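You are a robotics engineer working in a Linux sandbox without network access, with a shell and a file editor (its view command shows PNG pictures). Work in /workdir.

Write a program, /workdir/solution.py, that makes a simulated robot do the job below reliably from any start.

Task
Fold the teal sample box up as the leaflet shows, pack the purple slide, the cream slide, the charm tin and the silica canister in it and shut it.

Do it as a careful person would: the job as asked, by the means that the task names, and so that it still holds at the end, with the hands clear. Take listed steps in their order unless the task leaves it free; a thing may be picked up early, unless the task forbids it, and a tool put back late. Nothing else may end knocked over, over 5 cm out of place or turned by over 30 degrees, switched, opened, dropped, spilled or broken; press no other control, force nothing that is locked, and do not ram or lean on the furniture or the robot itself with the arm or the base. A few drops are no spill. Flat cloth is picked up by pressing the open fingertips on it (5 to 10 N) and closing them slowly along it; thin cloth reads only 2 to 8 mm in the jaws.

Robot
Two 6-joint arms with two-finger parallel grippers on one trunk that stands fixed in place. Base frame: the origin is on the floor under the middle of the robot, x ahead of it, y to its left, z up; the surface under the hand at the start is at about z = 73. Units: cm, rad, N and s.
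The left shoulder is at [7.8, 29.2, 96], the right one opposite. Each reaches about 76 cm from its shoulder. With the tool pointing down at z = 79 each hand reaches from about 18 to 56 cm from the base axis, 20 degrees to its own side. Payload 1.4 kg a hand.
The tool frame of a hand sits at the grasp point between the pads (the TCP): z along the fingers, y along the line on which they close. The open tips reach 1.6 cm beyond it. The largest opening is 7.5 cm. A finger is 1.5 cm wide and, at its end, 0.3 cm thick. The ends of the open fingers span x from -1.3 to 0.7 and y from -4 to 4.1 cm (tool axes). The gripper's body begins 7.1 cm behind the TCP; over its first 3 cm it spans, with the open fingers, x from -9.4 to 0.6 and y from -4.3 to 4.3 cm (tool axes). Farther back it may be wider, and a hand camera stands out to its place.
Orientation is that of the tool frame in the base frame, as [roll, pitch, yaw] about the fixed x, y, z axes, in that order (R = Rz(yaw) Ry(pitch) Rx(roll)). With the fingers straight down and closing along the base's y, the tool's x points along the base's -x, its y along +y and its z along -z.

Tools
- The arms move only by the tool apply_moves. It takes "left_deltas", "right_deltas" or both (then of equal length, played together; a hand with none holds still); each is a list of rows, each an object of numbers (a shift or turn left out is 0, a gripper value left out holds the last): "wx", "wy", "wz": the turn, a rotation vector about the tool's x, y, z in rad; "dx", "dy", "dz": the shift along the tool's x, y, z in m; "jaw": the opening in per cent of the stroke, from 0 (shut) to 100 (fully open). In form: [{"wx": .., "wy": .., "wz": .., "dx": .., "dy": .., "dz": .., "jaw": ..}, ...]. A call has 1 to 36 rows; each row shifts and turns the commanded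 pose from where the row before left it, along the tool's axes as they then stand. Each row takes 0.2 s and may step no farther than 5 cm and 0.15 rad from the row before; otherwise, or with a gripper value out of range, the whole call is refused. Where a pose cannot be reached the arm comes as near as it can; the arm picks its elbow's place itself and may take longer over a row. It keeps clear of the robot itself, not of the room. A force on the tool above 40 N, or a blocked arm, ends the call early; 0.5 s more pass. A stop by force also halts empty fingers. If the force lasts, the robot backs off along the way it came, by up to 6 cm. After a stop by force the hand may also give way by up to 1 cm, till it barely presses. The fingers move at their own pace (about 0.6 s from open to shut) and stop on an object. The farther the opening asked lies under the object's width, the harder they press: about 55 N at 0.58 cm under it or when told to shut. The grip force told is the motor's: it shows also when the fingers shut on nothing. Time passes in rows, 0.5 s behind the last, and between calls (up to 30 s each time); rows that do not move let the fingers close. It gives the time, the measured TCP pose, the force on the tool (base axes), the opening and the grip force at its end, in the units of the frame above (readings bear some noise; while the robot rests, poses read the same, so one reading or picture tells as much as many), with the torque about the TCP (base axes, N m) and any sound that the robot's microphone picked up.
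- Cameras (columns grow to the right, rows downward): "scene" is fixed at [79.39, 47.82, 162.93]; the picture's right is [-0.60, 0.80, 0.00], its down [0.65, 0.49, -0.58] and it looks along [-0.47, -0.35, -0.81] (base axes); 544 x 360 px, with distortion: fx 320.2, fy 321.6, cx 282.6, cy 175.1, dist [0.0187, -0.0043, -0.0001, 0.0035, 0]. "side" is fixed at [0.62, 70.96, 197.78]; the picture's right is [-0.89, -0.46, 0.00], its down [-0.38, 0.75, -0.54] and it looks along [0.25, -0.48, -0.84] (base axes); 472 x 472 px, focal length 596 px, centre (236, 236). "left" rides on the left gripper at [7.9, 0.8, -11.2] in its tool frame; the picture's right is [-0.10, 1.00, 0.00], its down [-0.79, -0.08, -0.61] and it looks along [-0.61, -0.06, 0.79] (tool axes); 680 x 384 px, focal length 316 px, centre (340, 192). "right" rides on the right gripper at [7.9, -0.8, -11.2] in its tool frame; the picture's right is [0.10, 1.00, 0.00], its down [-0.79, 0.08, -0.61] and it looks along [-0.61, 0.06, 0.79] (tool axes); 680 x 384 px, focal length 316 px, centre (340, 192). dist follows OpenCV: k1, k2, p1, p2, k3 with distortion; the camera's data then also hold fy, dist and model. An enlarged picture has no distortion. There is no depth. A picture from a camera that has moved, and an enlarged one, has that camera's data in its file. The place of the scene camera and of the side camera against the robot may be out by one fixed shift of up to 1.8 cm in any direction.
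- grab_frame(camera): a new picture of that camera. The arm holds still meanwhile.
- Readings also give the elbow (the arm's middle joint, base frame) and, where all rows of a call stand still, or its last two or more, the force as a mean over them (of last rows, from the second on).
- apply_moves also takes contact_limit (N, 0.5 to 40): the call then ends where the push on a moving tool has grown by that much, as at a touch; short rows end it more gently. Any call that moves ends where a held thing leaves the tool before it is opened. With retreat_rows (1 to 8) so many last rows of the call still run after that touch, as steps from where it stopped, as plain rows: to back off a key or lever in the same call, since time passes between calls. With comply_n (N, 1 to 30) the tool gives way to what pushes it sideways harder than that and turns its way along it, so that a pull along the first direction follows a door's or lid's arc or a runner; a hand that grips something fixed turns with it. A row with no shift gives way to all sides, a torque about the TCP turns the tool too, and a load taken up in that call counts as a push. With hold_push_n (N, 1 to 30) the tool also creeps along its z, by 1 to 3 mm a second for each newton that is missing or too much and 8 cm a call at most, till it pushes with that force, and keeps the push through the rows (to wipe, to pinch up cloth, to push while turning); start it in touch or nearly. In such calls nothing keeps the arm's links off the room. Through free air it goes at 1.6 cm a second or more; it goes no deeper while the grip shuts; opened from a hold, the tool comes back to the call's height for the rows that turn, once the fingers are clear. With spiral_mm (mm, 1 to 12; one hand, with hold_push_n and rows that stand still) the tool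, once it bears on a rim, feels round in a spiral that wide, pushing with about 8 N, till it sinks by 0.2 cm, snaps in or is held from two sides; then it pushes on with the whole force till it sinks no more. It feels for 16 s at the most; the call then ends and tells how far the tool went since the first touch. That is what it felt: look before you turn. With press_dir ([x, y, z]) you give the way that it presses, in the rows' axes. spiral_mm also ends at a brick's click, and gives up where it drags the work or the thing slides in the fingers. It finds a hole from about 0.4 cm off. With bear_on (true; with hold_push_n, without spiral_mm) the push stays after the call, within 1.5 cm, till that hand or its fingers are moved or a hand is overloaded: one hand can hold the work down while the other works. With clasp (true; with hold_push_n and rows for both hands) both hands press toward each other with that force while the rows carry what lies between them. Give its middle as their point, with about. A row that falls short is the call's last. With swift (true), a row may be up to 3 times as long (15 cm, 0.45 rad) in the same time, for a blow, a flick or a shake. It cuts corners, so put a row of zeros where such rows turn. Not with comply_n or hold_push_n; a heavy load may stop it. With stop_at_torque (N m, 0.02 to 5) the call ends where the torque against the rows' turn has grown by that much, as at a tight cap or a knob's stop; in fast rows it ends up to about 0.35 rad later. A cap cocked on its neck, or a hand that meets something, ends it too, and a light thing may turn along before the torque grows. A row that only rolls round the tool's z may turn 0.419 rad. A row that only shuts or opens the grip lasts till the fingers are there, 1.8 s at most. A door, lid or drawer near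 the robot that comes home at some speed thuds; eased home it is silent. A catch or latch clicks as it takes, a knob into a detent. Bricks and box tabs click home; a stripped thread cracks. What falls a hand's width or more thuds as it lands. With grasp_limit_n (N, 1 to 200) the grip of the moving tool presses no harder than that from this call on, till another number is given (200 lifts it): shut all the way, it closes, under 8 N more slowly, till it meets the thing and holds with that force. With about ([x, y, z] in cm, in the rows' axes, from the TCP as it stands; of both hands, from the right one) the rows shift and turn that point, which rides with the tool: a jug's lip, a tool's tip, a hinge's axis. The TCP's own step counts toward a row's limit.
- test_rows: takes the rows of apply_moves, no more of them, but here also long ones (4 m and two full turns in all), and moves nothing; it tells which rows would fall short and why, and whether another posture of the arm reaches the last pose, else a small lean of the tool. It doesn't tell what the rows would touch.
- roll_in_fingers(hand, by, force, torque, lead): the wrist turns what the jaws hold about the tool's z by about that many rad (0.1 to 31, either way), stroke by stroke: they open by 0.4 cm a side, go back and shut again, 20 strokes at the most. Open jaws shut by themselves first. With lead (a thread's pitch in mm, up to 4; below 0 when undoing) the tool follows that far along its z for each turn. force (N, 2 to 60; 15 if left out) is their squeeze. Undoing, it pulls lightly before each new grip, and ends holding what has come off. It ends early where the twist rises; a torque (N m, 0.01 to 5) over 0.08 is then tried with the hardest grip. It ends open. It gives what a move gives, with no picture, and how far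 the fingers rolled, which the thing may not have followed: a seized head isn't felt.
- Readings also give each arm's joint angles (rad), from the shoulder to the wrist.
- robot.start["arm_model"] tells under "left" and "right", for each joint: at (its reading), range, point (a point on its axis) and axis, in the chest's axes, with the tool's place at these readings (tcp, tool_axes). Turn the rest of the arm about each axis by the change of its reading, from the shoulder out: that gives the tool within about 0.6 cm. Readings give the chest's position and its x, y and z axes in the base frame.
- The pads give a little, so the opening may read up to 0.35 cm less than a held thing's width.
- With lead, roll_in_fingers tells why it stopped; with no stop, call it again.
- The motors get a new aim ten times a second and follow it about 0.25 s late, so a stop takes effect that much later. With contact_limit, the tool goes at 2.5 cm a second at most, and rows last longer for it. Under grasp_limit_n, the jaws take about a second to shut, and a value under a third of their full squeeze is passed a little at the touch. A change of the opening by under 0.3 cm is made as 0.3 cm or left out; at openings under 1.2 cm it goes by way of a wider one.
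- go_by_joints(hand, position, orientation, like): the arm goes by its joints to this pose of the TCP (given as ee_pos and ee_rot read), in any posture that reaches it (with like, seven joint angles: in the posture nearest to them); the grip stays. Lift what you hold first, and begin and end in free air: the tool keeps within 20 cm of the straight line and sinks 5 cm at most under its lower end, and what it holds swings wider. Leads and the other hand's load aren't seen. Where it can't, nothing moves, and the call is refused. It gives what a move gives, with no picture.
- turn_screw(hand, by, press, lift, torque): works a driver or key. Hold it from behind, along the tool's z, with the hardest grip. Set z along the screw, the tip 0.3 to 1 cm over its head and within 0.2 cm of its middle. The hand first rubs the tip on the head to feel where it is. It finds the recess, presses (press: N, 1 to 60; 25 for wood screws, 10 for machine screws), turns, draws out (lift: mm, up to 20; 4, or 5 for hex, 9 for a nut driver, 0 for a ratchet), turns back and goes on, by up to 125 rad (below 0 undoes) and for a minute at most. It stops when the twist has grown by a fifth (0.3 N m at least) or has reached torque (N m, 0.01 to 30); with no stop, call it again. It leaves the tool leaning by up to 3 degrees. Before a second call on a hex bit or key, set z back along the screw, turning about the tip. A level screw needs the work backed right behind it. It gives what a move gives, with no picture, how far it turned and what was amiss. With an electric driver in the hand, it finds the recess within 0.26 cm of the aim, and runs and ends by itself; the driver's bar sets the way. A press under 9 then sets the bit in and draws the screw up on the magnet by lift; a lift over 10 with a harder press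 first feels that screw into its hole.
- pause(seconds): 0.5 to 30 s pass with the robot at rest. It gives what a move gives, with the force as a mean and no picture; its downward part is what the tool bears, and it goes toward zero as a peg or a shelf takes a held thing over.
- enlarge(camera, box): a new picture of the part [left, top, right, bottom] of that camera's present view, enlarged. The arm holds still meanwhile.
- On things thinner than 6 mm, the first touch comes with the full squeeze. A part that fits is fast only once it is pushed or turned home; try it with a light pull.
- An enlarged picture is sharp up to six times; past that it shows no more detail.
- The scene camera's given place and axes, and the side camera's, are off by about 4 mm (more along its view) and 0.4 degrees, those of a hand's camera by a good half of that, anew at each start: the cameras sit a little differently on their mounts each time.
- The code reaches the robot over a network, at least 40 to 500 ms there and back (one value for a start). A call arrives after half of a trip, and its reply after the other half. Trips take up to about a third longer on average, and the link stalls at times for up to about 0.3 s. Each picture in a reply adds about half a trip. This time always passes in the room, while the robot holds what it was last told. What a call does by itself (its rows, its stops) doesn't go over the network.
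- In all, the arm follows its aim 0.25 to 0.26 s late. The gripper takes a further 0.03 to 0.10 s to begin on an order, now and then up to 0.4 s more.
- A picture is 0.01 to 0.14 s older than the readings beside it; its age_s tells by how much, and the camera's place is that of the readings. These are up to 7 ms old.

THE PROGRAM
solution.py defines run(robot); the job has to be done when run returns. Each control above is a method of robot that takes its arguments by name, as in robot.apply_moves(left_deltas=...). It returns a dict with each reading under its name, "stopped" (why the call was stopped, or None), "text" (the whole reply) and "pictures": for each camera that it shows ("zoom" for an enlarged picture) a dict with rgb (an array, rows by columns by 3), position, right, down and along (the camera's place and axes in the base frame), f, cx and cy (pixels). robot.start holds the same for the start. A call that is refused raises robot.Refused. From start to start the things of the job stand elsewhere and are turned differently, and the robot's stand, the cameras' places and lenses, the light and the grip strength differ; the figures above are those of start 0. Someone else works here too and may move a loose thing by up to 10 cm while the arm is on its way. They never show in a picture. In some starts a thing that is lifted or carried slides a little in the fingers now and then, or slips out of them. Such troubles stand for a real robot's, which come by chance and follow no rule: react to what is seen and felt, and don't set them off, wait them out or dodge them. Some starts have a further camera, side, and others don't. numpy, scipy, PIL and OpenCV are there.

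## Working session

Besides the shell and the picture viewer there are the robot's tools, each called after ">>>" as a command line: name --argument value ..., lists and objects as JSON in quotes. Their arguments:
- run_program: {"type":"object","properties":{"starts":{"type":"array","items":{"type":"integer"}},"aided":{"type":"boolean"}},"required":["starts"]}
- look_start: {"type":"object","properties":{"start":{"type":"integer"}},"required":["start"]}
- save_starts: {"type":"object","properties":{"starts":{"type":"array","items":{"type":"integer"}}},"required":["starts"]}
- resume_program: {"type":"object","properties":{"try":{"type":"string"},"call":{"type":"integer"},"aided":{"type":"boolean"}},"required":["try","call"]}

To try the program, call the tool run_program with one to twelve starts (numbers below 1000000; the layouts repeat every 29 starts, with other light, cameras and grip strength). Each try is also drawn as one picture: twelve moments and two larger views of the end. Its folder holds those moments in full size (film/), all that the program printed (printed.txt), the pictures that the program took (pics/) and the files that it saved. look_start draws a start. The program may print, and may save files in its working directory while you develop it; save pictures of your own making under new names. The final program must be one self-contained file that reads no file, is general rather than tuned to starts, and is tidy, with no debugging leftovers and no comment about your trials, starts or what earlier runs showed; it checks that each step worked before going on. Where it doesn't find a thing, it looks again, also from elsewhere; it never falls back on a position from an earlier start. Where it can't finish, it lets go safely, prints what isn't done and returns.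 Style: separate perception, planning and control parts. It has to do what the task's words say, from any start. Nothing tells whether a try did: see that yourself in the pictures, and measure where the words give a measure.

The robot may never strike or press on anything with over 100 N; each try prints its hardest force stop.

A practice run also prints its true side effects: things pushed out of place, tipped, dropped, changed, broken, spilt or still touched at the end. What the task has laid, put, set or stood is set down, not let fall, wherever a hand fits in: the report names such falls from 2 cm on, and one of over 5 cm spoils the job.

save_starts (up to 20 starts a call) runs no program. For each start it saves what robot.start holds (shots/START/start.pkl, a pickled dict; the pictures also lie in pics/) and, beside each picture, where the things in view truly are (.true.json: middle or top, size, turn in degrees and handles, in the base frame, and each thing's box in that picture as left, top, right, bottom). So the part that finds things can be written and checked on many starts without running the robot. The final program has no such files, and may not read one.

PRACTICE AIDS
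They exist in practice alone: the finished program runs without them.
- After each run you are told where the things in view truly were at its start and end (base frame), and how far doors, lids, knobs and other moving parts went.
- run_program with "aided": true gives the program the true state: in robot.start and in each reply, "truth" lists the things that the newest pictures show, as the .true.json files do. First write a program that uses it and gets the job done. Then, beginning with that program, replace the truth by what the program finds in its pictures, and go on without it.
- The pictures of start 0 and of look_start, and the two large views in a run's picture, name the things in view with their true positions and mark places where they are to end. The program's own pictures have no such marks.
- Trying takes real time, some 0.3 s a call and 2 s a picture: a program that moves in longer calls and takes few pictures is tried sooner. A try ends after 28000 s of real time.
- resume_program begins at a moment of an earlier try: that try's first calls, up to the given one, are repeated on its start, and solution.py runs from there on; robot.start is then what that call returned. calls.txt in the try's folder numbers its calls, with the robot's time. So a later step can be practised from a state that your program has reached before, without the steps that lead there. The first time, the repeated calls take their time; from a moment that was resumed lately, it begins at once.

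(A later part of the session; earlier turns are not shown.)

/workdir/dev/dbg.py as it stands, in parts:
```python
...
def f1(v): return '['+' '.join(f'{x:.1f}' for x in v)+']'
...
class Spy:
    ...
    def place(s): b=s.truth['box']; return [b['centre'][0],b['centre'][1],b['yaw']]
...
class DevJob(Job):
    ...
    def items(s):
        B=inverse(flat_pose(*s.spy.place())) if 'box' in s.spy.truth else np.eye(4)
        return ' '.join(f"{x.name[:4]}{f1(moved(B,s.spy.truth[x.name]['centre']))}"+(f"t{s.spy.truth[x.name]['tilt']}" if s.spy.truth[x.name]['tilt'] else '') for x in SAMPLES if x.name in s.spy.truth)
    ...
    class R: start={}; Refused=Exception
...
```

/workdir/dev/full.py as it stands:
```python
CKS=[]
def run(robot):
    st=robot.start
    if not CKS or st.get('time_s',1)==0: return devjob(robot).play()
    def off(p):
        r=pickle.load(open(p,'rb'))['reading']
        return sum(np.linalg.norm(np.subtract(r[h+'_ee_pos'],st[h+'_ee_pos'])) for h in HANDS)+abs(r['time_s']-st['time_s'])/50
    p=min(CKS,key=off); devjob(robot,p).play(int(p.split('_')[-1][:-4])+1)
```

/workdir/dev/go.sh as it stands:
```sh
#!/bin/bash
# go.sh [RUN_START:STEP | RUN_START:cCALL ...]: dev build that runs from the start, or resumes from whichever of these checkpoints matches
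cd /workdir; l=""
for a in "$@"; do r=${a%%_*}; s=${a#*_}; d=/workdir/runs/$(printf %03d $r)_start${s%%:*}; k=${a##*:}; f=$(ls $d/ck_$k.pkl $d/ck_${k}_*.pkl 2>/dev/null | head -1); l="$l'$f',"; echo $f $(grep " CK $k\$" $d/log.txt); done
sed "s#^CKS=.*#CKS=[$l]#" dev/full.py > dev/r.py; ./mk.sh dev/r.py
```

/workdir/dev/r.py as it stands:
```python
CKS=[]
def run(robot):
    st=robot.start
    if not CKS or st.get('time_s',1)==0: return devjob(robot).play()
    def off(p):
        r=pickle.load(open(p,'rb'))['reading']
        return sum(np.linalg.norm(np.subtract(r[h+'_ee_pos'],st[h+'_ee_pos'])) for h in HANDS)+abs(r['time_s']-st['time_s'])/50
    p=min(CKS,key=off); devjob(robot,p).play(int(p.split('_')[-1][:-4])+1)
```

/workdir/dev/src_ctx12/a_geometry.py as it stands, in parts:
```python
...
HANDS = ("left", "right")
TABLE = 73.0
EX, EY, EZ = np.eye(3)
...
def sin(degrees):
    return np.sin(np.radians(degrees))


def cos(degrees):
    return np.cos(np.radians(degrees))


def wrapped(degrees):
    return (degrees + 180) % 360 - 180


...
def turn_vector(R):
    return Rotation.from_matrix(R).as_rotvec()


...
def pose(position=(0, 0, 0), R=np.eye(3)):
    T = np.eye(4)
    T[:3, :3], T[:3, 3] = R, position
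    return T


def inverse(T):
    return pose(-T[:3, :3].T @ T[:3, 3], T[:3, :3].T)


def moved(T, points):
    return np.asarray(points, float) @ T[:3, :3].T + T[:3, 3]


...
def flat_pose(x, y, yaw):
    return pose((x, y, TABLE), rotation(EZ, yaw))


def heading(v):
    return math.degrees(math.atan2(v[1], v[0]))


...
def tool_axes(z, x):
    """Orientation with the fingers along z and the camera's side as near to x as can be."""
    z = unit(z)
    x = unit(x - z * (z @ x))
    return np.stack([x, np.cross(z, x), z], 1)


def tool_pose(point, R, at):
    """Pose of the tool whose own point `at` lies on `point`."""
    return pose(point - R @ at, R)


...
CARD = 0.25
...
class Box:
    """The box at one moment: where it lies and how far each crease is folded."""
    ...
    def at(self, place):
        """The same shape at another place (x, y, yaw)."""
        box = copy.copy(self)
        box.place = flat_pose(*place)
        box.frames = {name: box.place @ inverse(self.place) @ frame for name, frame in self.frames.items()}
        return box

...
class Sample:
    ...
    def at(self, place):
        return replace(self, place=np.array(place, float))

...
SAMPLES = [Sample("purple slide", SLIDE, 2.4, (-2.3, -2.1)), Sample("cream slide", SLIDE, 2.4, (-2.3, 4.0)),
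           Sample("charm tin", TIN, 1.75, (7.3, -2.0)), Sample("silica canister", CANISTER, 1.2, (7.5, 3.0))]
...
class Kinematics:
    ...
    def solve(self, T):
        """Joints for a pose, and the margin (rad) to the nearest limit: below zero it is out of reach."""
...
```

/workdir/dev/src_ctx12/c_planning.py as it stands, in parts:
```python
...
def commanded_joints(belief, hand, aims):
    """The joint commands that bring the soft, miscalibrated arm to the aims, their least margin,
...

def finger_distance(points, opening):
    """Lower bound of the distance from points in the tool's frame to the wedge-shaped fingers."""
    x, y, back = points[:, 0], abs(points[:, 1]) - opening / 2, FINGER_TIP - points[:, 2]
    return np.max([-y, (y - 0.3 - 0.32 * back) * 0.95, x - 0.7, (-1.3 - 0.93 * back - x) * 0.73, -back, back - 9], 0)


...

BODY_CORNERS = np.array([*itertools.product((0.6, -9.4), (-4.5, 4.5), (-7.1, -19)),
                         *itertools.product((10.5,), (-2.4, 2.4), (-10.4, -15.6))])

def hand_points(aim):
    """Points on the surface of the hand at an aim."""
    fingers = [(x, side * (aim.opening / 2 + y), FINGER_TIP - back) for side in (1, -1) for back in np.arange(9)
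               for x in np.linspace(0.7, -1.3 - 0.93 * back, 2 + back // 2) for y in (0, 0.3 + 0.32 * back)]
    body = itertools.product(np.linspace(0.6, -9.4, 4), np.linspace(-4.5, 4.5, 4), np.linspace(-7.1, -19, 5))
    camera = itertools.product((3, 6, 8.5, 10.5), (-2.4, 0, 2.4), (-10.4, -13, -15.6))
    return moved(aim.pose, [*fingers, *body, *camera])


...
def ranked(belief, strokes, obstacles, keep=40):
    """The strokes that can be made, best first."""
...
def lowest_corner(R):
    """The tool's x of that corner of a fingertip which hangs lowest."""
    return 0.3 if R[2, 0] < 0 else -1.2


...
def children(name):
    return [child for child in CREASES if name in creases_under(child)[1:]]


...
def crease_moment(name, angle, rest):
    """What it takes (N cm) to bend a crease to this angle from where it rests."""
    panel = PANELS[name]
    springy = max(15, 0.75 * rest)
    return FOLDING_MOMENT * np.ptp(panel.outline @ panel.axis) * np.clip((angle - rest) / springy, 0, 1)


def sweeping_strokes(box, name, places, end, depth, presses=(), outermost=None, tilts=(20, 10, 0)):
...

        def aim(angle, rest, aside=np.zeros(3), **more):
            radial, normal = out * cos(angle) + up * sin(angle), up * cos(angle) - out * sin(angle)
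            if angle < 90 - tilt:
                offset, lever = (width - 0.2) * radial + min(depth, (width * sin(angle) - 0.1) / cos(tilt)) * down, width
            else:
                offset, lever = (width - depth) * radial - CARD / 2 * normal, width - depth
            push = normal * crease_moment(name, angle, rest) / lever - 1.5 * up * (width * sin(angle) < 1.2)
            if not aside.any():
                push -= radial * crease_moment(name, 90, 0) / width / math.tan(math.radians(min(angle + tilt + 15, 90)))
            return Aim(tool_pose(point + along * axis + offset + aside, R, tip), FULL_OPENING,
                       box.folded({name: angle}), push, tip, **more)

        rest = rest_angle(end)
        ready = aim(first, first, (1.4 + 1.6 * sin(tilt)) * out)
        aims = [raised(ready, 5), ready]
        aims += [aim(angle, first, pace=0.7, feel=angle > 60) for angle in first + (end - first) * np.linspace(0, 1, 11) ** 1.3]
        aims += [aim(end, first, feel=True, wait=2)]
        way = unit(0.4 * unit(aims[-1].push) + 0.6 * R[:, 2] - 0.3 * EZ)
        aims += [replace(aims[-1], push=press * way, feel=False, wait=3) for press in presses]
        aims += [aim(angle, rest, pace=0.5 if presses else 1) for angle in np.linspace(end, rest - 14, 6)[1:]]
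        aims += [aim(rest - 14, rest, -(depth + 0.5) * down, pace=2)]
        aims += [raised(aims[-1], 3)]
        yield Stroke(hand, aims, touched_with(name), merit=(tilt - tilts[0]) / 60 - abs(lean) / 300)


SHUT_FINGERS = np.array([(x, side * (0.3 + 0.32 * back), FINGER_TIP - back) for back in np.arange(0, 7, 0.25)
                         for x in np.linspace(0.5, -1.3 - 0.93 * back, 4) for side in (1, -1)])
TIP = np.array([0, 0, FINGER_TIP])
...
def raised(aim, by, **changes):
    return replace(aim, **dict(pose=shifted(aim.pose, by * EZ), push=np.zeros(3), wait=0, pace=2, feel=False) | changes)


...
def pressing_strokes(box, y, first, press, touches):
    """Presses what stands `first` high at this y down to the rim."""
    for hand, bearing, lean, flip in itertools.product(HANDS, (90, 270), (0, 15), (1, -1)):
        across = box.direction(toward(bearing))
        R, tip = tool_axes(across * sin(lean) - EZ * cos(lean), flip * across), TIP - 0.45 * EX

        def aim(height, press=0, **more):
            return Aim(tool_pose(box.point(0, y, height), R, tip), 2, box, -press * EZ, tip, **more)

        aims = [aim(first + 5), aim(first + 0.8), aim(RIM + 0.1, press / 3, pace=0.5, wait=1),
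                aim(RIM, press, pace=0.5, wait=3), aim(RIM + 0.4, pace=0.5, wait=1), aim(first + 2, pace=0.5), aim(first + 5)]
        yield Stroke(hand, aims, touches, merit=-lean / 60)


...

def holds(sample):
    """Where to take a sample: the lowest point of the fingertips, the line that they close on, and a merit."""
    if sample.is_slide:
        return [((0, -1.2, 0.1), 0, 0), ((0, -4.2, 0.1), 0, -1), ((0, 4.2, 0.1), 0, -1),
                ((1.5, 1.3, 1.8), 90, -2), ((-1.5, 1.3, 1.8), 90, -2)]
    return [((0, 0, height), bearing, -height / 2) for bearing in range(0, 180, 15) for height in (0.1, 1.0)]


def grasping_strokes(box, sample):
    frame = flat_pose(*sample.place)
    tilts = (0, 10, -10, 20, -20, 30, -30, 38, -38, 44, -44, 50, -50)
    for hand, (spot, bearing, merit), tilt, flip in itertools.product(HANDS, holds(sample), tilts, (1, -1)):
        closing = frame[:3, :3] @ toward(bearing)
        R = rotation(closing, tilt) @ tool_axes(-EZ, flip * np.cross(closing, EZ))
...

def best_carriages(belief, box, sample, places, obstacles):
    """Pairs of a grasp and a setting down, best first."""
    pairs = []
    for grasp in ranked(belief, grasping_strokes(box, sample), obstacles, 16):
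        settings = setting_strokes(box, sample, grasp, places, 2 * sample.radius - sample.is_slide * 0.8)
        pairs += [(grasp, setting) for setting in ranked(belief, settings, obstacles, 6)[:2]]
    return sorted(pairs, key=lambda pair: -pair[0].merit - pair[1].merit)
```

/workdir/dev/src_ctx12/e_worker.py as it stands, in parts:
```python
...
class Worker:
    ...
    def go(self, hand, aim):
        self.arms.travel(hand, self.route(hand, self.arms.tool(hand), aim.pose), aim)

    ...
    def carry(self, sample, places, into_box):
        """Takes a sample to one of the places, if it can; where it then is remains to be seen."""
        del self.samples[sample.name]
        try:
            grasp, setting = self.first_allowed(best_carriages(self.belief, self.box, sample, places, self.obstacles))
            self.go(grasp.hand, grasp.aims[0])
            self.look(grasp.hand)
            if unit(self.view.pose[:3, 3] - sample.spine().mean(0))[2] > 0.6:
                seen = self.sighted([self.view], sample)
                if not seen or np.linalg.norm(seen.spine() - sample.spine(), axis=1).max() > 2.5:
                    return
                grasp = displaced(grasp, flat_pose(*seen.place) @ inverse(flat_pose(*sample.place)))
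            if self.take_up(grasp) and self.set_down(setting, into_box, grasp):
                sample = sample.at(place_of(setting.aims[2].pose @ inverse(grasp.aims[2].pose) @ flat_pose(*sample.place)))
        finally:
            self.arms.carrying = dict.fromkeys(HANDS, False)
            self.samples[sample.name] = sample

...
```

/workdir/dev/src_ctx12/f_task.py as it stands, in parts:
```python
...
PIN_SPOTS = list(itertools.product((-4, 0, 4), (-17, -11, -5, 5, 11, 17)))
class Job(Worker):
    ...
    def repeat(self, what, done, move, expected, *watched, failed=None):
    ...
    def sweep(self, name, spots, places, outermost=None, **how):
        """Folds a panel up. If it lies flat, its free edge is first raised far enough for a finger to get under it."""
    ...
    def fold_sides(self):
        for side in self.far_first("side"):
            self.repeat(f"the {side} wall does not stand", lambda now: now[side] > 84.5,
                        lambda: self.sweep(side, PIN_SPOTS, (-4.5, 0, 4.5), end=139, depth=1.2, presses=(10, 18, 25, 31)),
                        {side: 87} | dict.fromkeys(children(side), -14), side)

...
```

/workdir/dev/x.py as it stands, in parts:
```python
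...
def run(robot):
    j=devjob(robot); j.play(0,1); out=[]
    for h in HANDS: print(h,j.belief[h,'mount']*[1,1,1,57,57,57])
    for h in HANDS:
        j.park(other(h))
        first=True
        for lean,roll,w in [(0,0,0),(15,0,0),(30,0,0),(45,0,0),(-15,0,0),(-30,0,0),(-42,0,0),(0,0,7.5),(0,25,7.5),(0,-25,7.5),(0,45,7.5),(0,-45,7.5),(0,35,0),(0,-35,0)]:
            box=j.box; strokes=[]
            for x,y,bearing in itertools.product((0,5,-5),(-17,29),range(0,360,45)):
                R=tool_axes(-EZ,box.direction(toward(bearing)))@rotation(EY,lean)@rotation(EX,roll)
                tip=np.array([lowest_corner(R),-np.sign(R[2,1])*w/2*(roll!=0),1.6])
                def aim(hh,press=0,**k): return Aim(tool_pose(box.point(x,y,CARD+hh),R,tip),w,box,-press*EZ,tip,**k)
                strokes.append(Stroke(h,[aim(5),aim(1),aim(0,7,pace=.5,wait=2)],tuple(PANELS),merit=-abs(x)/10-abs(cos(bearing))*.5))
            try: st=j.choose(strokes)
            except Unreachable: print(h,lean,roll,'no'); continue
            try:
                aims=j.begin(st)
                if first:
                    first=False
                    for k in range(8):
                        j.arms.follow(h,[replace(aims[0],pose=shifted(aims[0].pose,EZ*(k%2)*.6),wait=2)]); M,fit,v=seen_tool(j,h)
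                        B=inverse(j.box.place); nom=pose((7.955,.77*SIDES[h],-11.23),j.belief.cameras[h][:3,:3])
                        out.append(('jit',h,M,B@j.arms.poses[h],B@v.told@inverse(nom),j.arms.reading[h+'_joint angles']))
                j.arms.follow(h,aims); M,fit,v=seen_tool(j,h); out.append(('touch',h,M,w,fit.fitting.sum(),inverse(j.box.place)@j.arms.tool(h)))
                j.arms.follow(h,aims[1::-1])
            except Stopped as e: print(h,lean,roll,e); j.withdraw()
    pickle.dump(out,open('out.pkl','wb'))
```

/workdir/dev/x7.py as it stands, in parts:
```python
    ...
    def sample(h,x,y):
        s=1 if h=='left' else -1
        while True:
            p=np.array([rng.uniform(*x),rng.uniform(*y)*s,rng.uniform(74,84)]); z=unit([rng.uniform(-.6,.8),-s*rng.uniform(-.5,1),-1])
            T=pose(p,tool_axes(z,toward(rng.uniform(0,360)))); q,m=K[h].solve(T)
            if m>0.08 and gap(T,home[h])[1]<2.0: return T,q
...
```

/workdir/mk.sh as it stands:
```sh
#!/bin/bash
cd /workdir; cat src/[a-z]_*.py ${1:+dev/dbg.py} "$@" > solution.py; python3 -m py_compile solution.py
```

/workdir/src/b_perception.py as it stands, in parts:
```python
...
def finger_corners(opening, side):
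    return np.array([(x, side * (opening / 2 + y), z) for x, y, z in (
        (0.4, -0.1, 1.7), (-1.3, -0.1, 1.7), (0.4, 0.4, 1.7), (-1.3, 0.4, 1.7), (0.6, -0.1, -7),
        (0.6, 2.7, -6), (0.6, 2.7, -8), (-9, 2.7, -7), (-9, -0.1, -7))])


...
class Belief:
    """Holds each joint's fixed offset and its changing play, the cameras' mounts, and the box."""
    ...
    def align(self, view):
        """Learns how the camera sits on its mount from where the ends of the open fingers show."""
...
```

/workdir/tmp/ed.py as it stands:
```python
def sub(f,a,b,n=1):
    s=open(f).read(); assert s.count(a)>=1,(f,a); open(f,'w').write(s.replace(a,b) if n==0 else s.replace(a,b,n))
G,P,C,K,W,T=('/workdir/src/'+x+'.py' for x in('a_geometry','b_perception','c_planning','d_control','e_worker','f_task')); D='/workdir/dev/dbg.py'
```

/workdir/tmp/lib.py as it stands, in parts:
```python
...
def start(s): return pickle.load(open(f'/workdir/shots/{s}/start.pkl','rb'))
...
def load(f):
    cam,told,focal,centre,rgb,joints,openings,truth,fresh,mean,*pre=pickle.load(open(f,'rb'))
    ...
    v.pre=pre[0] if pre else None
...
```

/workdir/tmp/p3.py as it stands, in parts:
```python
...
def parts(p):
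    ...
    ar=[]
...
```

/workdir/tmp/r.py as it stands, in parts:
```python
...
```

>>> run_program --starts '[1,4]' --aided true

```text
start 1: the program crashed; ended at 75 s after 29 calls; force stops 0; side effects: none; picture: runs/099_start1/film.png
truly, at the start (base frame, cm): teal sample box middle [41.2, 4.8, 73.1], turned 161.0 degrees; purple slide middle [39.0, 35.6, 75.2], turned -84.0 degrees; teal sample box inside top [41.1, 4.6, 73.3], turned 161.0 degrees; cream slide middle [63.1, 36.7, 75.2], turned -53.0 degrees; charm tin middle [31.9, -32.4, 74.1], turned 32.0 degrees; silica canister middle [56.2, -42.4, 74.5], turned -149.0 degrees; teal sample box lid middle [34.3, -14.8, 73.1], turned to -0.0 degrees (shut 90.0, open 0.0); teal sample box right lid wing middle [22.5, -11.0, 73.1], turned to 0.0 degrees (shut 90.0, open 0.0); teal sample box right front ear middle [31.7, 18.9, 73.1], turned to -0.0 degrees (shut 90.0, open 0.0); teal sample box back wall middle [37.7, -5.3, 73.1], turned to -0.0 degrees (shut 90.0, open 0.0); teal sample box right side middle [28.3, 9.3, 73.1], turned to 0.0 degrees (shut 90.0, open 0.0); teal sample box lid flap middle [31.1, -23.9, 73.1], turned to -0.0 degrees (shut 90.0, open 0.0); teal sample box right back ear middle [24.9, -0.4, 73.1], turned to 0.0 degrees (shut 90.0, open 0.0); teal sample box front wall middle [44.7, 14.8, 73.1], turned to -0.0 degrees (shut 90.0, open 0.0); teal sample box left lid wing middle [45.9, -19.3, 73.1], turned to 0.0 degrees (shut 90.0, open 0.0); teal sample box wall top middle [45.8, 17.9, 73.1], turned to -0.0 degrees (shut 90.0, open 0.0)
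truly, at the end (base frame, cm): teal sample box middle [41.2, 4.8, 73.1], turned 161.0 degrees; purple slide middle [39.0, 35.6, 75.2], turned -84.0 degrees; teal sample box inside top [41.1, 4.6, 73.3], turned 161.0 degrees; cream slide middle [63.1, 36.7, 75.2], turned -53.0 degrees; charm tin middle [31.9, -32.4, 74.1], turned 32.0 degrees; silica canister middle [56.2, -42.4, 74.5], turned -149.0 degrees; teal sample box lid flap middle [31.1, -23.9, 73.1], turned to -0.0 degrees (shut 90.0, open 0.0); teal sample box right front ear middle [31.7, 18.9, 73.1], turned to -0.0 degrees (shut 90.0, open 0.0); teal sample box inner wall middle [46.8, 20.9, 73.1], turned to -0.0 degrees (shut 90.0, open 0.0); teal sample box wall top middle [45.8, 17.9, 73.1], turned to -0.0 degrees (shut 90.0, open 0.0); teal sample box lid middle [34.3, -14.8, 73.1], turned to -0.0 degrees (shut 90.0, open 0.0); teal sample box front wall middle [44.7, 14.8, 73.1], turned to -0.0 degrees (shut 90.0, open 0.0); teal sample box left lid wing middle [45.9, -19.3, 73.1], turned to 0.0 degrees (shut 90.0, open 0.0); teal sample box right side middle [28.3, 9.3, 73.1], turned to 0.0 degrees (shut 90.0, open 0.0); teal sample box right lid wing middle [22.5, -11.0, 73.1], turned to 0.0 degrees (shut 90.0, open 0.0); gift tray middle [45.0, 65.0, 74.1], turned -90.0 degrees
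truly, parts that move: teal sample box lid turns from 90 (shut) to 0 (open) degrees: -0 at the start, -0 to -0 on the way, -0 at the end; teal sample box right lid wing turns from 90 (shut) to 0 (open) degrees: 0 at the start, 0 to 0 on the way, 0 at the end; teal sample box right front ear turns from 90 (shut) to 0 (open) degrees: -0 at the start, -0 to -0 on the way, -0 at the end; teal sample box back wall turns from 90 (shut) to 0 (open) degrees: -0 at the start, -0 to -0 on the way, -0 at the end; teal sample box right side turns from 90 (shut) to 0 (open) degrees: 0 at the start, 0 to 0 on the way, 0 at the end; teal sample box lid flap turns from 90 (shut) to 0 (open) degrees: -0 at the start, -0 to -0 on the way, -0 at the end; teal sample box right back ear turns from 90 (shut) to 0 (open) degrees: 0 at the start, 0 to 0 on the way, 0 at the end; teal sample box front wall turns from 90 (shut) to 0 (open) degrees: -0 at the start, -0 to -0 on the way, -0 at the end
0 c29 [24.9 -55.0 2.5]
END [41.2 4.8 161.0]  purp[12.1 -28.4 2.2] crea[-10.3 -37.3 2.2] char[-3.3 38.2 1.1] sili[-29.5 39.7 1.5]
left [ 0.12  0.12  0.25 -0.18  0.03 -0.28]
right [ 0.15 -0.11 -0.12 -0.21  0.23 -0.12]
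Traceback (most recent call last):
  File "solution.py", line 2616, in run
    try: st=j.choose(strokes)
            ~~~~~~~~^^^^^^^^^
  File "solution.py", line 2013, in choose
    return self.first_allowed([[stroke] for stroke in ranked(self.belief, strokes, self.obstacles, 12)])[0]
                                                      ~~~~~~^^^^^^^^^^^^^^^^^^^^^^^^^^^^^^^^^^^^^^^^^^
  File "solution.py", line 1182, in ranked
    room = clearance(stroke, obstacles) - stroke.margin
           ~~~~~~~~~^^^^^^^^^^^^^^^^^^^
  File "solution.py", line 1128, in clearance
    others = moved(to_tool, np.vstack([aim.box.cloud(without=stroke.touches), obstacles]))
                                       ~~~~~~~~~~~~~^^^^^^^^^^^^^^^^^^^^^^^^
  File "solution.py", line 250, in cloud
    return np.vstack([moved(self.frames[name], SURFACES[name]) for name in PANELS if name not in without])
           ~~~~~~~~~^^^^^^^^^^^^^^^^^^^^^^^^^^^^^^^^^^^^^^^^^^^^^^^^^^^^^^^^^^^^^^^^^^^^^^^^^^^^^^^^^^^^^^
ValueError: need at least one array to concatenate

start 4: the program crashed; ended at 72 s after 29 calls; force stops 0; side effects: none; picture: runs/099_start4/film.png
truly, at the start (base frame, cm): teal sample box middle [41.2, 5.8, 73.1], turned -179.0 degrees; purple slide middle [29.1, 44.7, 75.2], turned -108.0 degrees; teal sample box inside top [41.2, 5.6, 73.3], turned -179.0 degrees; cream slide middle [52.5, 45.4, 75.2], turned 34.0 degrees; charm tin middle [26.9, -25.5, 74.1], turned 13.0 degrees; silica canister middle [43.0, -36.8, 74.5], turned 57.0 degrees; teal sample box inner wall middle [41.0, 22.9, 73.1], turned to -0.0 degrees (shut 90.0, open 0.0); teal sample box right front ear middle [27.5, 15.8, 73.1], turned to -0.0 degrees (shut 90.0, open 0.0);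 teal sample box wall top middle [41.0, 19.7, 73.1], turned to -0.0 degrees (shut 90.0, open 0.0); teal sample box front wall middle [41.1, 16.4, 73.1], turned to -0.0 degrees (shut 90.0, open 0.0); teal sample box right side middle [27.6, 5.6, 73.1], turned to 0.0 degrees (shut 90.0, open 0.0); teal sample box right back ear middle [27.8, -4.7, 73.1], turned to 0.0 degrees (shut 90.0, open 0.0); teal sample box right lid wing middle [29.1, -15.5, 73.1], turned to 0.0 degrees (shut 90.0, open 0.0); teal sample box left front ear middle [54.7, 16.2, 73.1], turned to -0.0 degrees (shut 90.0, open 0.0); teal sample box back wall middle [41.4, -4.8, 73.1], turned to -0.0 degrees (shut 90.0, open 0.0); teal sample box lid middle [41.5, -14.9, 73.1], turned to -0.0 degrees (shut 90.0, open 0.0)
truly, at the end (base frame, cm): teal sample box middle [41.2, 5.8, 73.1], turned -179.0 degrees; purple slide middle [29.1, 44.7, 75.2], turned -108.0 degrees; teal sample box inside top [41.2, 5.6, 73.3], turned -179.0 degrees; cream slide middle [52.5, 45.4, 75.2], turned 34.0 degrees; charm tin middle [26.9, -25.5, 74.1], turned 13.0 degrees; silica canister middle [43.0, -36.8, 74.5], turned 57.0 degrees; teal sample box lid flap middle [41.7, -24.6, 73.1], turned to -0.0 degrees (shut 90.0, open 0.0); teal sample box inner wall middle [41.0, 22.9, 73.1], turned to -0.0 degrees (shut 90.0, open 0.0); teal sample box wall top middle [41.0, 19.7, 73.1], turned to -0.0 degrees (shut 90.0, open 0.0); teal sample box right lid wing middle [29.1, -15.5, 73.1], turned to 0.0 degrees (shut 90.0, open 0.0); teal sample box right front ear middle [27.5, 15.8, 73.1], turned to -0.0 degrees (shut 90.0, open 0.0); teal sample box front wall middle [41.1, 16.4, 73.1], turned to -0.0 degrees (shut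 90.0, open 0.0); teal sample box lid middle [41.5, -14.9, 73.1], turned to -0.0 degrees (shut 90.0, open 0.0); teal sample box right side middle [27.6, 5.6, 73.1], turned to 0.0 degrees (shut 90.0, open 0.0); teal sample box left front ear middle [54.7, 16.2, 73.1], turned to -0.0 degrees (shut 90.0, open 0.0); teal sample box right back ear middle [27.8, -4.7, 73.1], turned to 0.0 degrees (shut 90.0, open 0.0)
truly, parts that move: teal sample box inner wall turns from 90 (shut) to 0 (open) degrees: -0 at the start, -0 to -0 on the way, -0 at the end; teal sample box right front ear turns from 90 (shut) to 0 (open) degrees: -0 at the start, -0 to -0 on the way, -0 at the end; teal sample box wall top turns from 90 (shut) to 0 (open) degrees: -0 at the start, -0 to -0 on the way, -0 at the end; teal sample box front wall turns from 90 (shut) to 0 (open) degrees: -0 at the start, -0 to -0 on the way, -0 at the end; teal sample box right side turns from 90 (shut) to 0 (open) degrees: 0 at the start, 0 to 0 on the way, 0 at the end; teal sample box right back ear turns from 90 (shut) to 0 (open) degrees: 0 at the start, 0 to 0 on the way, 0 at the end; teal sample box right lid wing turns from 90 (shut) to 0 (open) degrees: 0 at the start, 0 to 0 on the way, 0 at the end; teal sample box left front ear turns from 90 (shut) to 0 (open) degrees: -0 at the start, -0 to -0 on the way, -0 at the end
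0 c29 [17.9 -45.8 0.5]
END [41.2 5.8 -179.0]  purp[11.4 -39.1 2.2] crea[-12.0 -39.4 2.2] char[14.8 31.0 1.1] sili[-1.1 42.6 1.5]
left [ 0.3  -0.01  0.05 -0.21  0.03  0.02]
right [-0.08 -0.04  0.19 -0.2   0.01  0.09]
Traceback (most recent call last):
  File "solution.py", line 2616, in run
    try: st=j.choose(strokes)
            ~~~~~~~~^^^^^^^^^
  File "solution.py", line 2013, in choose
    return self.first_allowed([[stroke] for stroke in ranked(self.belief, strokes, self.obstacles, 12)])[0]
                                                      ~~~~~~^^^^^^^^^^^^^^^^^^^^^^^^^^^^^^^^^^^^^^^^^^
  File "solution.py", line 1182, in ranked
    room = clearance(stroke, obstacles) - stroke.margin
           ~~~~~~~~~^^^^^^^^^^^^^^^^^^^
  File "solution.py", line 1128, in clearance
    others = moved(to_tool, np.vstack([aim.box.cloud(without=stroke.touches), obstacles]))
                                       ~~~~~~~~~~~~~^^^^^^^^^^^^^^^^^^^^^^^^
  File "solution.py", line 250, in cloud
    return np.vstack([moved(self.frames[name], SURFACES[name]) for name in PANELS if name not in without])
           ~~~~~~~~~^^^^^^^^^^^^^^^^^^^^^^^^^^^^^^^^^^^^^^^^^^^^^^^^^^^^^^^^^^^^^^^^^^^^^^^^^^^^^^^^^^^^^^
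ValueError: need at least one array to concatenate
```

```bash
cd /workdir && sed -i 's/tuple(PANELS),merit/tuple(CREASES),merit/' dev/x.py && ./mk.sh dev/x.py
```

```text
(no output)
```

>>> run_program --starts '[1]' --aided true

```text
start 1: the program ran to its end; ended at 418 s after 231 calls; force stops 0; side effects: none; picture: runs/100_start1/film.png
truly, at the start (base frame, cm): teal sample box middle [41.2, 4.8, 73.1], turned 161.0 degrees; purple slide middle [39.0, 35.6, 75.2], turned -84.0 degrees; teal sample box inside top [41.1, 4.6, 73.3], turned 161.0 degrees; cream slide middle [63.1, 36.7, 75.2], turned -53.0 degrees; charm tin middle [31.9, -32.4, 74.1], turned 32.0 degrees; silica canister middle [56.2, -42.4, 74.5], turned -149.0 degrees; teal sample box lid middle [34.3, -14.8, 73.1], turned to -0.0 degrees (shut 90.0, open 0.0); teal sample box right lid wing middle [22.5, -11.0, 73.1], turned to 0.0 degrees (shut 90.0, open 0.0); teal sample box right front ear middle [31.7, 18.9, 73.1], turned to -0.0 degrees (shut 90.0, open 0.0); teal sample box back wall middle [37.7, -5.3, 73.1], turned to -0.0 degrees (shut 90.0, open 0.0); teal sample box right side middle [28.3, 9.3, 73.1], turned to 0.0 degrees (shut 90.0, open 0.0); teal sample box lid flap middle [31.1, -23.9, 73.1], turned to -0.0 degrees (shut 90.0, open 0.0); teal sample box right back ear middle [24.9, -0.4, 73.1], turned to 0.0 degrees (shut 90.0, open 0.0); teal sample box front wall middle [44.7, 14.8, 73.1], turned to -0.0 degrees (shut 90.0, open 0.0); teal sample box left lid wing middle [45.9, -19.3, 73.1], turned to 0.0 degrees (shut 90.0, open 0.0); teal sample box wall top middle [45.8, 17.9, 73.1], turned to -0.0 degrees (shut 90.0, open 0.0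)
truly, at the end (base frame, cm): teal sample box middle [41.4, 4.6, 73.2], turned 160.0 degrees; purple slide middle [39.0, 35.6, 75.2], turned -84.0 degrees; teal sample box inside top [41.4, 4.5, 73.3], turned 160.0 degrees; cream slide middle [63.1, 36.7, 75.2], turned -53.0 degrees; charm tin middle [35.2, -36.8, 74.1], turned 40.0 degrees; silica canister middle [56.2, -42.4, 74.5], turned -149.0 degrees; teal sample box lid flap middle [31.3, -24.0, 73.1], turned to -0.0 degrees (shut 90.0, open 0.0); teal sample box lid middle [34.5, -14.9, 73.2], turned to 0.0 degrees (shut 90.0, open 0.0); teal sample box left lid wing middle [46.1, -19.4, 73.2], turned to 0.0 degrees (shut 90.0, open 0.0); teal sample box right lid wing middle [22.7, -11.1, 73.2], turned to 0.0 degrees (shut 90.0, open 0.0); teal sample box back wall middle [37.9, -5.4, 73.2], turned to -0.0 degrees (shut 90.0, open 0.0); teal sample box left back ear middle [50.8, -9.6, 73.2], turned to -0.0 degrees (shut 90.0, open 0.0); teal sample box right back ear middle [25.2, -0.5, 73.2], turned to -0.0 degrees (shut 90.0, open 0.0); teal sample box right front ear middle [32.1, 18.9, 73.2], turned to 0.0 degrees (shut 90.0, open 0.0); teal sample box inner wall middle [47.2, 20.8, 73.2], turned to 0.1 degrees (shut 90.0, open 0.0); teal sample box wall top middle [46.1, 17.7, 73.2], turned to -0.1 degrees (shut 90.0, open 0.0)
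truly, parts that move: teal sample box lid turns from 90 (shut) to 0 (open) degrees: -0 at the start, -0.1 to -0 on the way, 0 at the end; teal sample box right lid wing turns from 90 (shut) to 0 (open) degrees: 0 at the start, 0 to 0 on the way, 0 at the end; teal sample box right front ear turns from 90 (shut) to 0 (open) degrees: -0 at the start, -0 to -0 on the way, 0 at the end; teal sample box back wall turns from 90 (shut) to 0 (open) degrees: -0 at the start, -0 to -0 on the way, -0 at the end; teal sample box right side turns from 90 (shut) to 0 (open) degrees: 0 at the start, 0 to 0 on the way, 0 at the end; teal sample box lid flap turns from 90 (shut) to 0 (open) degrees: -0 at the start, -0 to -0 on the way, -0 at the end; teal sample box right back ear turns from 90 (shut) to 0 (open) degrees: 0 at the start, 0 to 0 on the way, -0 at the end; teal sample box front wall turns from 90 (shut) to 0 (open) degrees: -0 at the start, -0 to -0 on the way, 0 at the end
0 c29 [24.9 -55.0 2.5]
END [41.2 4.8 161.0]  purp[12.1 -28.4 2.2] crea[-10.3 -37.3 2.2] char[-3.3 38.2 1.1] sili[-29.5 39.7 1.5]
left [ 0.12  0.13  0.26 -0.17  0.01 -0.27]
right [ 0.15 -0.12 -0.1  -0.2   0.21 -0.1 ]
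```

```bash
cd /workdir && cat > tmp/f10.py <<'E'
exec(open('/workdir/tmp/lib.py').read())
out=pickle.load(open('runs/100_start1/out.pkl','rb'))
for h in HANDS:
    J=[o for o in out if o[0]=='jit' and o[1]==h]
    for k,n in((3,'ee'),(4,'told')):
        d=np.array([o[2][:3,3]-o[k][:3,3] for o in J]); print(h,n,d.std(0),np.degrees(np.array([turn_vector(o[2][:3,:3]@o[k][:3,:3].T) for o in J]).std(0)))
for o in out:
    if o[0]=='touch':
        _,h,M,w,n,Mb=o; d=-M[2,:3]
        def low(M,a,b): return min(moved(M,(x,s*(w/2+y),1.6))[2] for x in(a,b) for s in(1,-1) for y in(0,.3))-CARD
        print(h,'lean',round(math.degrees(math.atan2(d[0],d[2]))),'roll',round(math.degrees(math.asin(d[1]))),'w',w,'n',n,'model %.2f narrow %.2f  believed %.2f'%(low(M,-1.2,.3),low(M,-.55,.55),low(Mb,-.55,.55)))
E
python3 tmp/f10.py
```

```text
left ee [0.01 0.01 0.02] [0.04 0.03 0.04]
left told [0.01 0.01 0.01] [0.02 0.01 0.01]
right ee [0.02 0.01 0.01] [0.03 0.02 0.06]
right told [0.01 0.01 0.01] [0.02 0.01 0.03]
left lean 0 roll -1 w 0 n 65 model 0.04 narrow 0.04  believed -0.15
left lean -14 roll -1 w 0 n 67 model -0.07 narrow 0.09  believed -0.17
left lean -29 roll 0 w 0 n 70 model -0.17 narrow 0.14  believed -0.15
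left lean -43 roll -1 w 0 n 88 model 0.40 narrow 0.84  believed 0.41
left lean 15 roll -1 w 0 n 62 model 0.14 narrow 0.07  believed -0.10
left lean 30 roll -1 w 0 n 63 model 0.22 narrow 0.09  believed -0.09
left lean 42 roll 0 w 0 n 64 model 0.27 narrow 0.10  believed -0.09
left lean 0 roll -1 w 7.5 n 57 model 0.08 narrow 0.08  believed -0.17
left lean 0 roll 23 w 7.5 n 52 model 0.02 narrow 0.02  believed -0.15
left lean 0 roll -24 w 7.5 n 50 model 0.04 narrow 0.04  believed -0.22
left lean -1 roll 44 w 7.5 n 52 model -0.01 narrow -0.01  believed -0.17
left lean 0 roll -44 w 7.5 n 62 model 0.01 narrow 0.01  believed -0.15
left lean -1 roll 34 w 0 n 69 model -0.04 narrow -0.03  believed -0.32
left lean 0 roll -34 w 0 n 107 model -0.00 narrow 0.00  believed -0.29
right lean 0 roll -1 w 0 n 103 model -0.03 narrow -0.03  believed -0.07
right lean -14 roll 0 w 0 n 101 model -0.19 narrow -0.03  believed -0.10
right lean -28 roll 0 w 0 n 105 model -0.32 narrow -0.01  believed -0.12
right lean -45 roll 0 w 0 n 88 model 0.73 narrow 1.19  believed 0.95
right lean 14 roll -1 w 0 n 149 model -0.05 narrow -0.11  believed -0.16
right lean 29 roll -1 w 0 n 214 model 0.05 narrow -0.07  believed -0.16
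right lean 41 roll -1 w 0 n 152 model 0.13 narrow -0.03  believed -0.13
right lean 0 roll -1 w 7.5 n 93 model -0.14 narrow -0.15  believed -0.16
right lean -1 roll 23 w 7.5 n 80 model -0.18 narrow -0.17  believed -0.18
right lean 1 roll -24 w 7.5 n 64 model -0.16 narrow -0.17  believed -0.21
right lean -2 roll 44 w 7.5 n 80 model -0.14 narrow -0.13  believed -0.26
right lean 0 roll -44 w 7.5 n 126 model -0.19 narrow -0.19  believed -0.26
right lean -2 roll 34 w 0 n 112 model -0.22 narrow -0.20  believed -0.32
right lean 1 roll -33 w 0 n 114 model -0.22 narrow -0.23  believed -0.32
```

```bash
cd /workdir
cat > tmp/e1.py <<'E'
exec(open('/workdir/tmp/ed.py').read())
sub(C,'''def finger_distance(points, opening):''','''def finger_span(back):
    """The tool's x at the two edges of a finger, so far back from its end."""
    return np.maximum(-0.55 - 1.2 * back, -9.4), 0.55


def finger_distance(points, opening):''')
sub(C,'''    return np.max([-y, (y - 0.3 - 0.32 * back) * 0.95, x - 0.7, (-1.3 - 0.93 * back - x) * 0.73, -back, back - 9], 0)''',
'''    low, high = finger_span(back)
    return np.max([-y, (y - 0.3 - 0.32 * back) * 0.95, x - high, (low - x) * 0.64, -back, back - 9], 0)''')
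sub(C,"[*itertools.product((0.6, -9.4), (-4.5, 4.5), (-7.1, -19)),","[*itertools.product((0.6, -9.4), (-4.5, 4.5), (-6, -19)),")
sub(C,"np.linspace(0.7, -1.3 - 0.93 * back, 2 + back // 2)","np.linspace(*finger_span(back), 2 + back // 2)")
sub(C,"np.linspace(0.5, -1.3 - 0.93 * back, 4)","np.linspace(*finger_span(back), 4)")
sub(C,"return 0.3 if R[2, 0] < 0 else -1.2","return 0.55 if R[2, 0] < 0 else -0.55")
sub(C,"R, tip = tool_axes(across * sin(lean) - EZ * cos(lean), flip * across), TIP - 0.45 * EX","R = tool_axes(across * sin(lean) - EZ * cos(lean), flip * across)\n        tip = TIP + EX * lowest_corner(R) * (lean > 0)")
sub(P,"(0.4, -0.1, 1.7), (-1.3, -0.1, 1.7), (0.4, 0.4, 1.7), (-1.3, 0.4, 1.7)","(0.6, -0.1, 1.7), (-0.9, -0.1, 1.7), (0.6, 0.4, 1.7), (-0.9, 0.4, 1.7)")
E
python3 tmp/e1.py; cat tmp/s3.py; cat dev/mockall.sh; wc dev/mock.py
```

```text
exec(open('/workdir/tmp/lib.py').read())
for n in map(int,sys.argv[1:]):
    st=start(n); b=Belief(st); T=true_things(n); box=Box(flat_pose(41,7,180))
    for x in SAMPLES:
        t=T[x.name] if x.name in T else [v for k,v in T.items() if x.name in k][0]; s=x.at([*t['centre'][:2],t['yaw']*x.is_slide])
        r=min(np.linalg.norm(s.place[:2]-a.foot[:2]) for a in b.arms.values())
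        if r<58: continue
        g=ranked(b,grasping_strokes(box,s),np.zeros((0,3)),16)
        print(n,x.name,f1(s.place),f'r{r:.0f}',len(g),*[desc(k)[:70] for k in g[:1]])
#!/bin/bash
cd /workdir; cp solution.py tmp/sol_mock.py; rm -f tmp/m_*.txt
printf '%s\n' "$@" | OMP_NUM_THREADS=1 xargs -P 2 -I{} sh -c 'SOL=/workdir/tmp/sol_mock.py python3 dev/mock.py {} > tmp/m_{}.txt 2>&1'
for n in "$@"; do echo "$n: $(cat tmp/m_$n.txt | sed -E 's/^[0-9]+ c[0-9]+ //; /^END/d; s/=[0-9]+//g; s/(purp|crea|char|sili)>box/\1/g' | tr '\n' ' ' | sed -E 's/ (s|w|fe|be)[+-]\b//g' | cut -c1-420)"; done
  46  158 2569 dev/mock.py
```

```bash
cd /workdir && cat > tmp/s3.py <<'E'
exec(open('/workdir/tmp/lib.py').read())
for n in range(29):
    st=start(n); b=Belief(st); T=true_things(n); box=Box(flat_pose(41,7,180))
    for x in SAMPLES:
        t=T[x.name] if x.name in T else [v for k,v in T.items() if x.name in k][0]; s=x.at([*t['centre'][:2],t['yaw']*x.is_slide])
        foot=min((a.foot[:2] for a in b.arms.values()),key=lambda f:np.linalg.norm(s.place[:2]-f)); r=np.linalg.norm(s.place[:2]-foot)
        if r<58: continue
        g=ranked(b,grasping_strokes(box,s),np.zeros((0,3)),16)
        print(n,x.name[:6],f1(s.place),f'r{r:.1f} toe-vs-radial {wrapped(s.place[2]+90-heading(s.place[:2]-foot)):.0f}',len(g),*[f"m={k.merit:.2f} tilt {math.degrees(math.acos(-k.aims[2].pose[2,2])):.0f} margin {commanded_joints(b,k.hand,k.aims)[1]:.2f}" for k in g[:1]])
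a=b.arms['left']; print(a.lengths,a.shoulder,a.foot,inverse(a.flange)[:3,3])
for tilt in(30,40,45,50,55,60,65,70,75):
    rs=np.arange(50,85,.1); print(tilt,[round(rs[a.solve(np.array([tool_pose(np.array([a.foot[0]+r,a.foot[1],TABLE+z]),tool_axes((sin(tilt),0,-cos(tilt)),-EX),TIP) for r in rs]))[1]>0.03].max(),1) for z in(0.2,2,7)])
E
python3 tmp/s3.py
```

```text
7 purple [67.1 48.0 -82.0] r63.7 toe-vs-radial -8 5 m=-0.95 tilt 38 margin 0.26
7 charm  [67.9 -30.0 -0.0] r61.9 toe-vs-radial 90 16 m=-1.00 tilt 38 margin 0.29
8 cream  [69.6 29.7 -18.0] r63.6 toe-vs-radial 72 5 m=-3.04 tilt 38 margin 0.14
10 cream  [69.4 48.5 176.0] r66.0 toe-vs-radial -110 3 m=-3.10 tilt 44 margin 0.23
11 cream  [71.4 46.0 -132.0] r67.3 toe-vs-radial -56 0
11 charm  [66.8 -7.3 0.0] r64.9 toe-vs-radial 70 14 m=-1.16 tilt 44 margin 0.27
11 silica [73.4 -11.3 -0.0] r70.0 toe-vs-radial 74 0
17 cream  [69.4 39.1 110.0] r64.0 toe-vs-radial -168 4 m=-1.11 tilt 44 margin 0.20
19 cream  [65.3 37.4 -34.0] r59.7 toe-vs-radial 49 10 m=-1.08 tilt 38 margin 0.13
23 silica [68.3 -42.7 0.0] r63.6 toe-vs-radial 102 16 m=-1.10 tilt 38 margin 0.14
24 cream  [74.6 25.9 168.0] r68.7 toe-vs-radial -99 1 m=-3.26 tilt 50 margin 0.25
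27 cream  [67.1 30.6 -107.0] r61.1 toe-vs-radial -18 7 m=-0.93 tilt 30 margin 0.11
28 purple [72.9 24.1 136.0] r67.2 toe-vs-radial -129 0
28 cream  [74.0 36.7 87.0] r68.3 toe-vs-radial 171 2 m=-2.11 tilt 44 margin 0.34
[26.4  25.23  7.41] [ 2.  0. 96.] [ 6.   29.97  0.  ] [ -4.41  -0.   -16.63]
30 [np.float64(61.8), np.float64(61.7), np.float64(61.1)]
40 [np.float64(65.9), np.float64(65.9), np.float64(65.5)]
45 [np.float64(67.8), np.float64(67.9), np.float64(67.6)]
50 [np.float64(69.6), np.float64(69.6), np.float64(69.5)]
55 [np.float64(71.1), np.float64(71.2), np.float64(71.3)]
60 [np.float64(72.5), np.float64(72.7), np.float64(72.8)]
65 [np.float64(73.6), np.float64(73.8), np.float64(74.2)]
70 [np.float64(74.5), np.float64(74.8), np.float64(75.3)]
75 [np.float64(75.0), np.float64(75.4), np.float64(76.2)]
```

```bash
cd /workdir && cat > tmp/e1.py <<'E'
exec(open('/workdir/tmp/ed.py').read())
sub(C,'''def holds(sample):
    """Where to take a sample: the lowest point of the fingertips, the line that they close on, and a merit."""
    if sample.is_slide:
        return [((0, -1.2, 0.1), 0, 0), ((0, -4.2, 0.1), 0, -1), ((0, 4.2, 0.1), 0, -1),
                ((1.5, 1.3, 1.8), 90, -2), ((-1.5, 1.3, 1.8), 90, -2)]
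    return [((0, 0, height), bearing, -height / 2) for bearing in range(0, 180, 15) for height in (0.1, 1.0)]


def grasping_strokes(box, sample):
    frame = flat_pose(*sample.place)
    tilts = (0, 10, -10, 20, -20, 30, -30, 38, -38, 44, -44, 50, -50)
    for hand, (spot, bearing, merit), tilt, flip in itertools.product(HANDS, holds(sample), tilts, (1, -1)):
''','''def holds(sample, exact):
    """Where to take a sample: the lowest point of the fingertips, the line that they close on, and a merit.

    A slide that is taken askew may turn in the fingers, so that will not do where it has to be set down exactly.
    """
    if not sample.is_slide:
        return [((0, 0, height), bearing, -height / 2) for bearing in range(0, 180, 15) for height in (0.1, 0.9, 1.6)
                if height < sample.parts[0][:, 2].max() - 1]
    askew = [((0, y, 0.1), bearing, -1.5 - abs(bearing) / 30) for y in (-4.4, 4.0) for bearing in (-32, -16, 16, 32)]
    return [((0, -1.2, 0.1), 0, 0), ((0, -4.2, 0.1), 0, -1), ((0, 4.2, 0.1), 0, -1)] + (
        [] if exact else askew + [((x, 1.3, 1.8), 90, -2.3) for x in (1.5, -1.5)])


def grasping_strokes(box, sample, exact):
    frame = flat_pose(*sample.place)
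    tilts = [0, *(way * tilt for tilt in (10, 20, 30, 36, 42, 47, 51, 55) for way in (1, -1))]
    for hand, (spot, bearing, merit), tilt, flip in itertools.product(HANDS, holds(sample, exact), tilts, (1, -1)):
''')
sub(C,"def best_carriages(belief, box, sample, places, obstacles):","def best_carriages(belief, box, sample, places, obstacles, exact):")
sub(C,"grasping_strokes(box, sample), obstacles, 16","grasping_strokes(box, sample, exact), obstacles, 16")
sub(W,"places, self.obstacles))\n            self.go(grasp","places, self.obstacles, into_box))\n            self.go(grasp")
sub(C,"*itertools.product((10.5,), (-2.4, 2.4), (-10.4, -15.6))])","*((x, y, z) for x, z in ((9.7, -9.9), (11, -11.8), (10.5, -15.6)) for y in (-2.4, 2.4))])")
sub(C,'''        def aim(angle, rest, aside=np.zeros(3), **more):
            radial, normal = out * cos(angle) + up * sin(angle), up * cos(angle) - out * sin(angle)
            if angle < 90 - tilt:
                offset, lever = (width - 0.2) * radial''','''        def aim(angle, rest, aside=np.zeros(3), lean=1, **more):
            radial, normal = out * cos(angle) + up * sin(angle), up * cos(angle) - out * sin(angle)
            if angle < 90 - tilt:
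                offset, lever = (width - 0.4) * radial''')
sub(C,'''            if not aside.any():
                push -= radial * crease_moment(name, 90, 0) / width / math.tan(math.radians(min(angle + tilt + 15, 90)))
''','''            push -= lean * radial * crease_moment(name, 90, 0) / width / math.tan(math.radians(min(angle + tilt + 15, 90)))
''')
sub(C,'''        ready = aim(first, first, (1.4 + 1.6 * sin(tilt)) * out)
        aims = [raised(ready, 5), ready]
        aims += [aim(angle, first, pace=0.7, feel=angle > 60) for angle in first + (end - first) * np.linspace(0, 1, 11) ** 1.3]''',
'''        ready = aim(first, first, (1.6 + 1.6 * sin(tilt)) * out, 0)
        aims = [raised(ready, 5), ready, aim(first, first, pace=0.7, wait=1)]
        aims += [aim(angle, first, pace=0.7, feel=angle > 60) for angle in first + (end - first) * np.linspace(0.1, 1, 10) ** 1.3]''')
sub(C,"aim(rest - 14, rest, -(depth + 0.5) * down, pace=2)","aim(rest - 14, rest, -(depth + 0.5) * down, 0, pace=2)")
sub(C,"lean=1, **more","leans=1, **more"); sub(C,"push -= lean * radial","push -= leans * radial")
sub(T,'''            self.repeat(f"the {side} wall does not stand", lambda now: now[side] > 84.5,
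                        lambda: self.sweep(side, PIN_SPOTS, (-4.5, 0, 4.5), end=139, depth=1.2, presses=(10, 18, 25, 31)),
                        {side: 87} | dict.fromkeys(children(side), -14), side)''',
'''            wanted = iter((84.5, 84.5, 82, 79, 76))
            self.repeat(f"the {side} wall does not stand", lambda now: now[side] > next(wanted),
                        lambda: self.sweep(side, PIN_SPOTS, (-4.5, 0, 4.5), end=139, depth=1.2, presses=(10, 18, 25, 31)),
                        {side: 87} | dict.fromkeys(children(side), -14), side)''')
E
python3 tmp/e1.py; sed -i 's/grasping_strokes(box,s)/grasping_strokes(box,s,False)/; /^a=b.arms/,$d' tmp/s3.py; sed -i 's/r<58/r<63/' tmp/s3.py; python3 tmp/s3.py; dev/go.sh; time dev/mockall.sh 0 5 11 21 25 28
```

```text
7 purple [67.1 48.0 -82.0] r63.7 toe-vs-radial -8 16 m=-0.94 tilt 36 margin 0.16
8 cream  [69.6 29.7 -18.0] r63.6 toe-vs-radial 72 9 m=-3.35 tilt 42 margin 0.33
10 cream  [69.4 48.5 176.0] r66.0 toe-vs-radial -110 6 m=-3.46 tilt 42 margin 0.13
11 cream  [71.4 46.0 -132.0] r67.3 toe-vs-radial -56 2 m=-3.99 tilt 47 margin 0.20
11 charm  [66.8 -7.3 0.0] r64.9 toe-vs-radial 70 16 m=-1.12 tilt 42 margin 0.17
11 silica [73.4 -11.3 -0.0] r70.0 toe-vs-radial 74 3 m=-3.06 tilt 55 margin 0.13
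17 cream  [69.4 39.1 110.0] r64.0 toe-vs-radial -168 16 m=-1.26 tilt 42 margin 0.11
23 silica [68.3 -42.7 0.0] r63.6 toe-vs-radial 102 16 m=-1.10 tilt 42 margin 0.25
24 cream  [74.6 25.9 168.0] r68.7 toe-vs-radial -99 4 m=-3.58 tilt 51 margin 0.29
28 purple [72.9 24.1 136.0] r67.2 toe-vs-radial -129 4 m=-3.98 tilt 42 margin 0.08
28 cream  [74.0 36.7 87.0] r68.3 toe-vs-radial 171 8 m=-2.05 tilt 42 margin 0.25
0: [17.5 -60.0 0.0] purp>table box s- s- box s+ s+ fe+ be+ fe- box be- s+ s- inner front s+ s- front tabs w- w- box w+ w+ flap flap back purp (no way) purp>table [-2.3] purp crea char sili lid lid mock 0 rows 6038 183s 
5: [22.4 -68.2 -0.5] purp>table crea>table box s- s- box s+ s+ fe+ be+ fe- box be- s+ s- inner front s+ s- front tabs w- w- box w+ w+ flap flap back purp crea char sili lid lid mock 5 rows 6209 193s 
11: [32.6 -47.3 -0.5] char>table box s- s- box s+ s+ fe+ be+ box fe- be- s+ s- inner front s+ s- front tabs w- w- box w+ w+ flap flap back purp crea (no way) crea>table [-4.0] crea char sili (no way) sili>table [-3.4] sili lid lid mock 11 rows 6374 176s 
21: [25.5 -55.5 0.0] purp>table crea>table box s- s- box s+ s+ fe+ be+ fe- box be- s+ s- inner front s+ s- front tabs w- w- box w+ w+ flap flap back purp crea char sili lid lid mock 21 rows 6165 176s 
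25: [18.8 -47.7 1.0] crea>table sili>table box s- s- box s+ s+ fe+ be+ box fe- be- s+ s- inner front s+ s- front tabs w- w- box w+ w+ flap flap back purp crea char sili lid lid mock 25 rows 6085 197s 
28: [29.0 -56.7 0.5] char>table box s- s- box s+ s+ fe+ be+ fe- box be- s+ s- inner front s+ s- front tabs w- w- box w+ w+ flap flap back purp (no way) purp>table [-4.1] purp crea [-2.0] char sili lid lid mock 28 rows 6284 178s 
real	9m18.039s
user	16m19.961s
sys	0m0.780s
```

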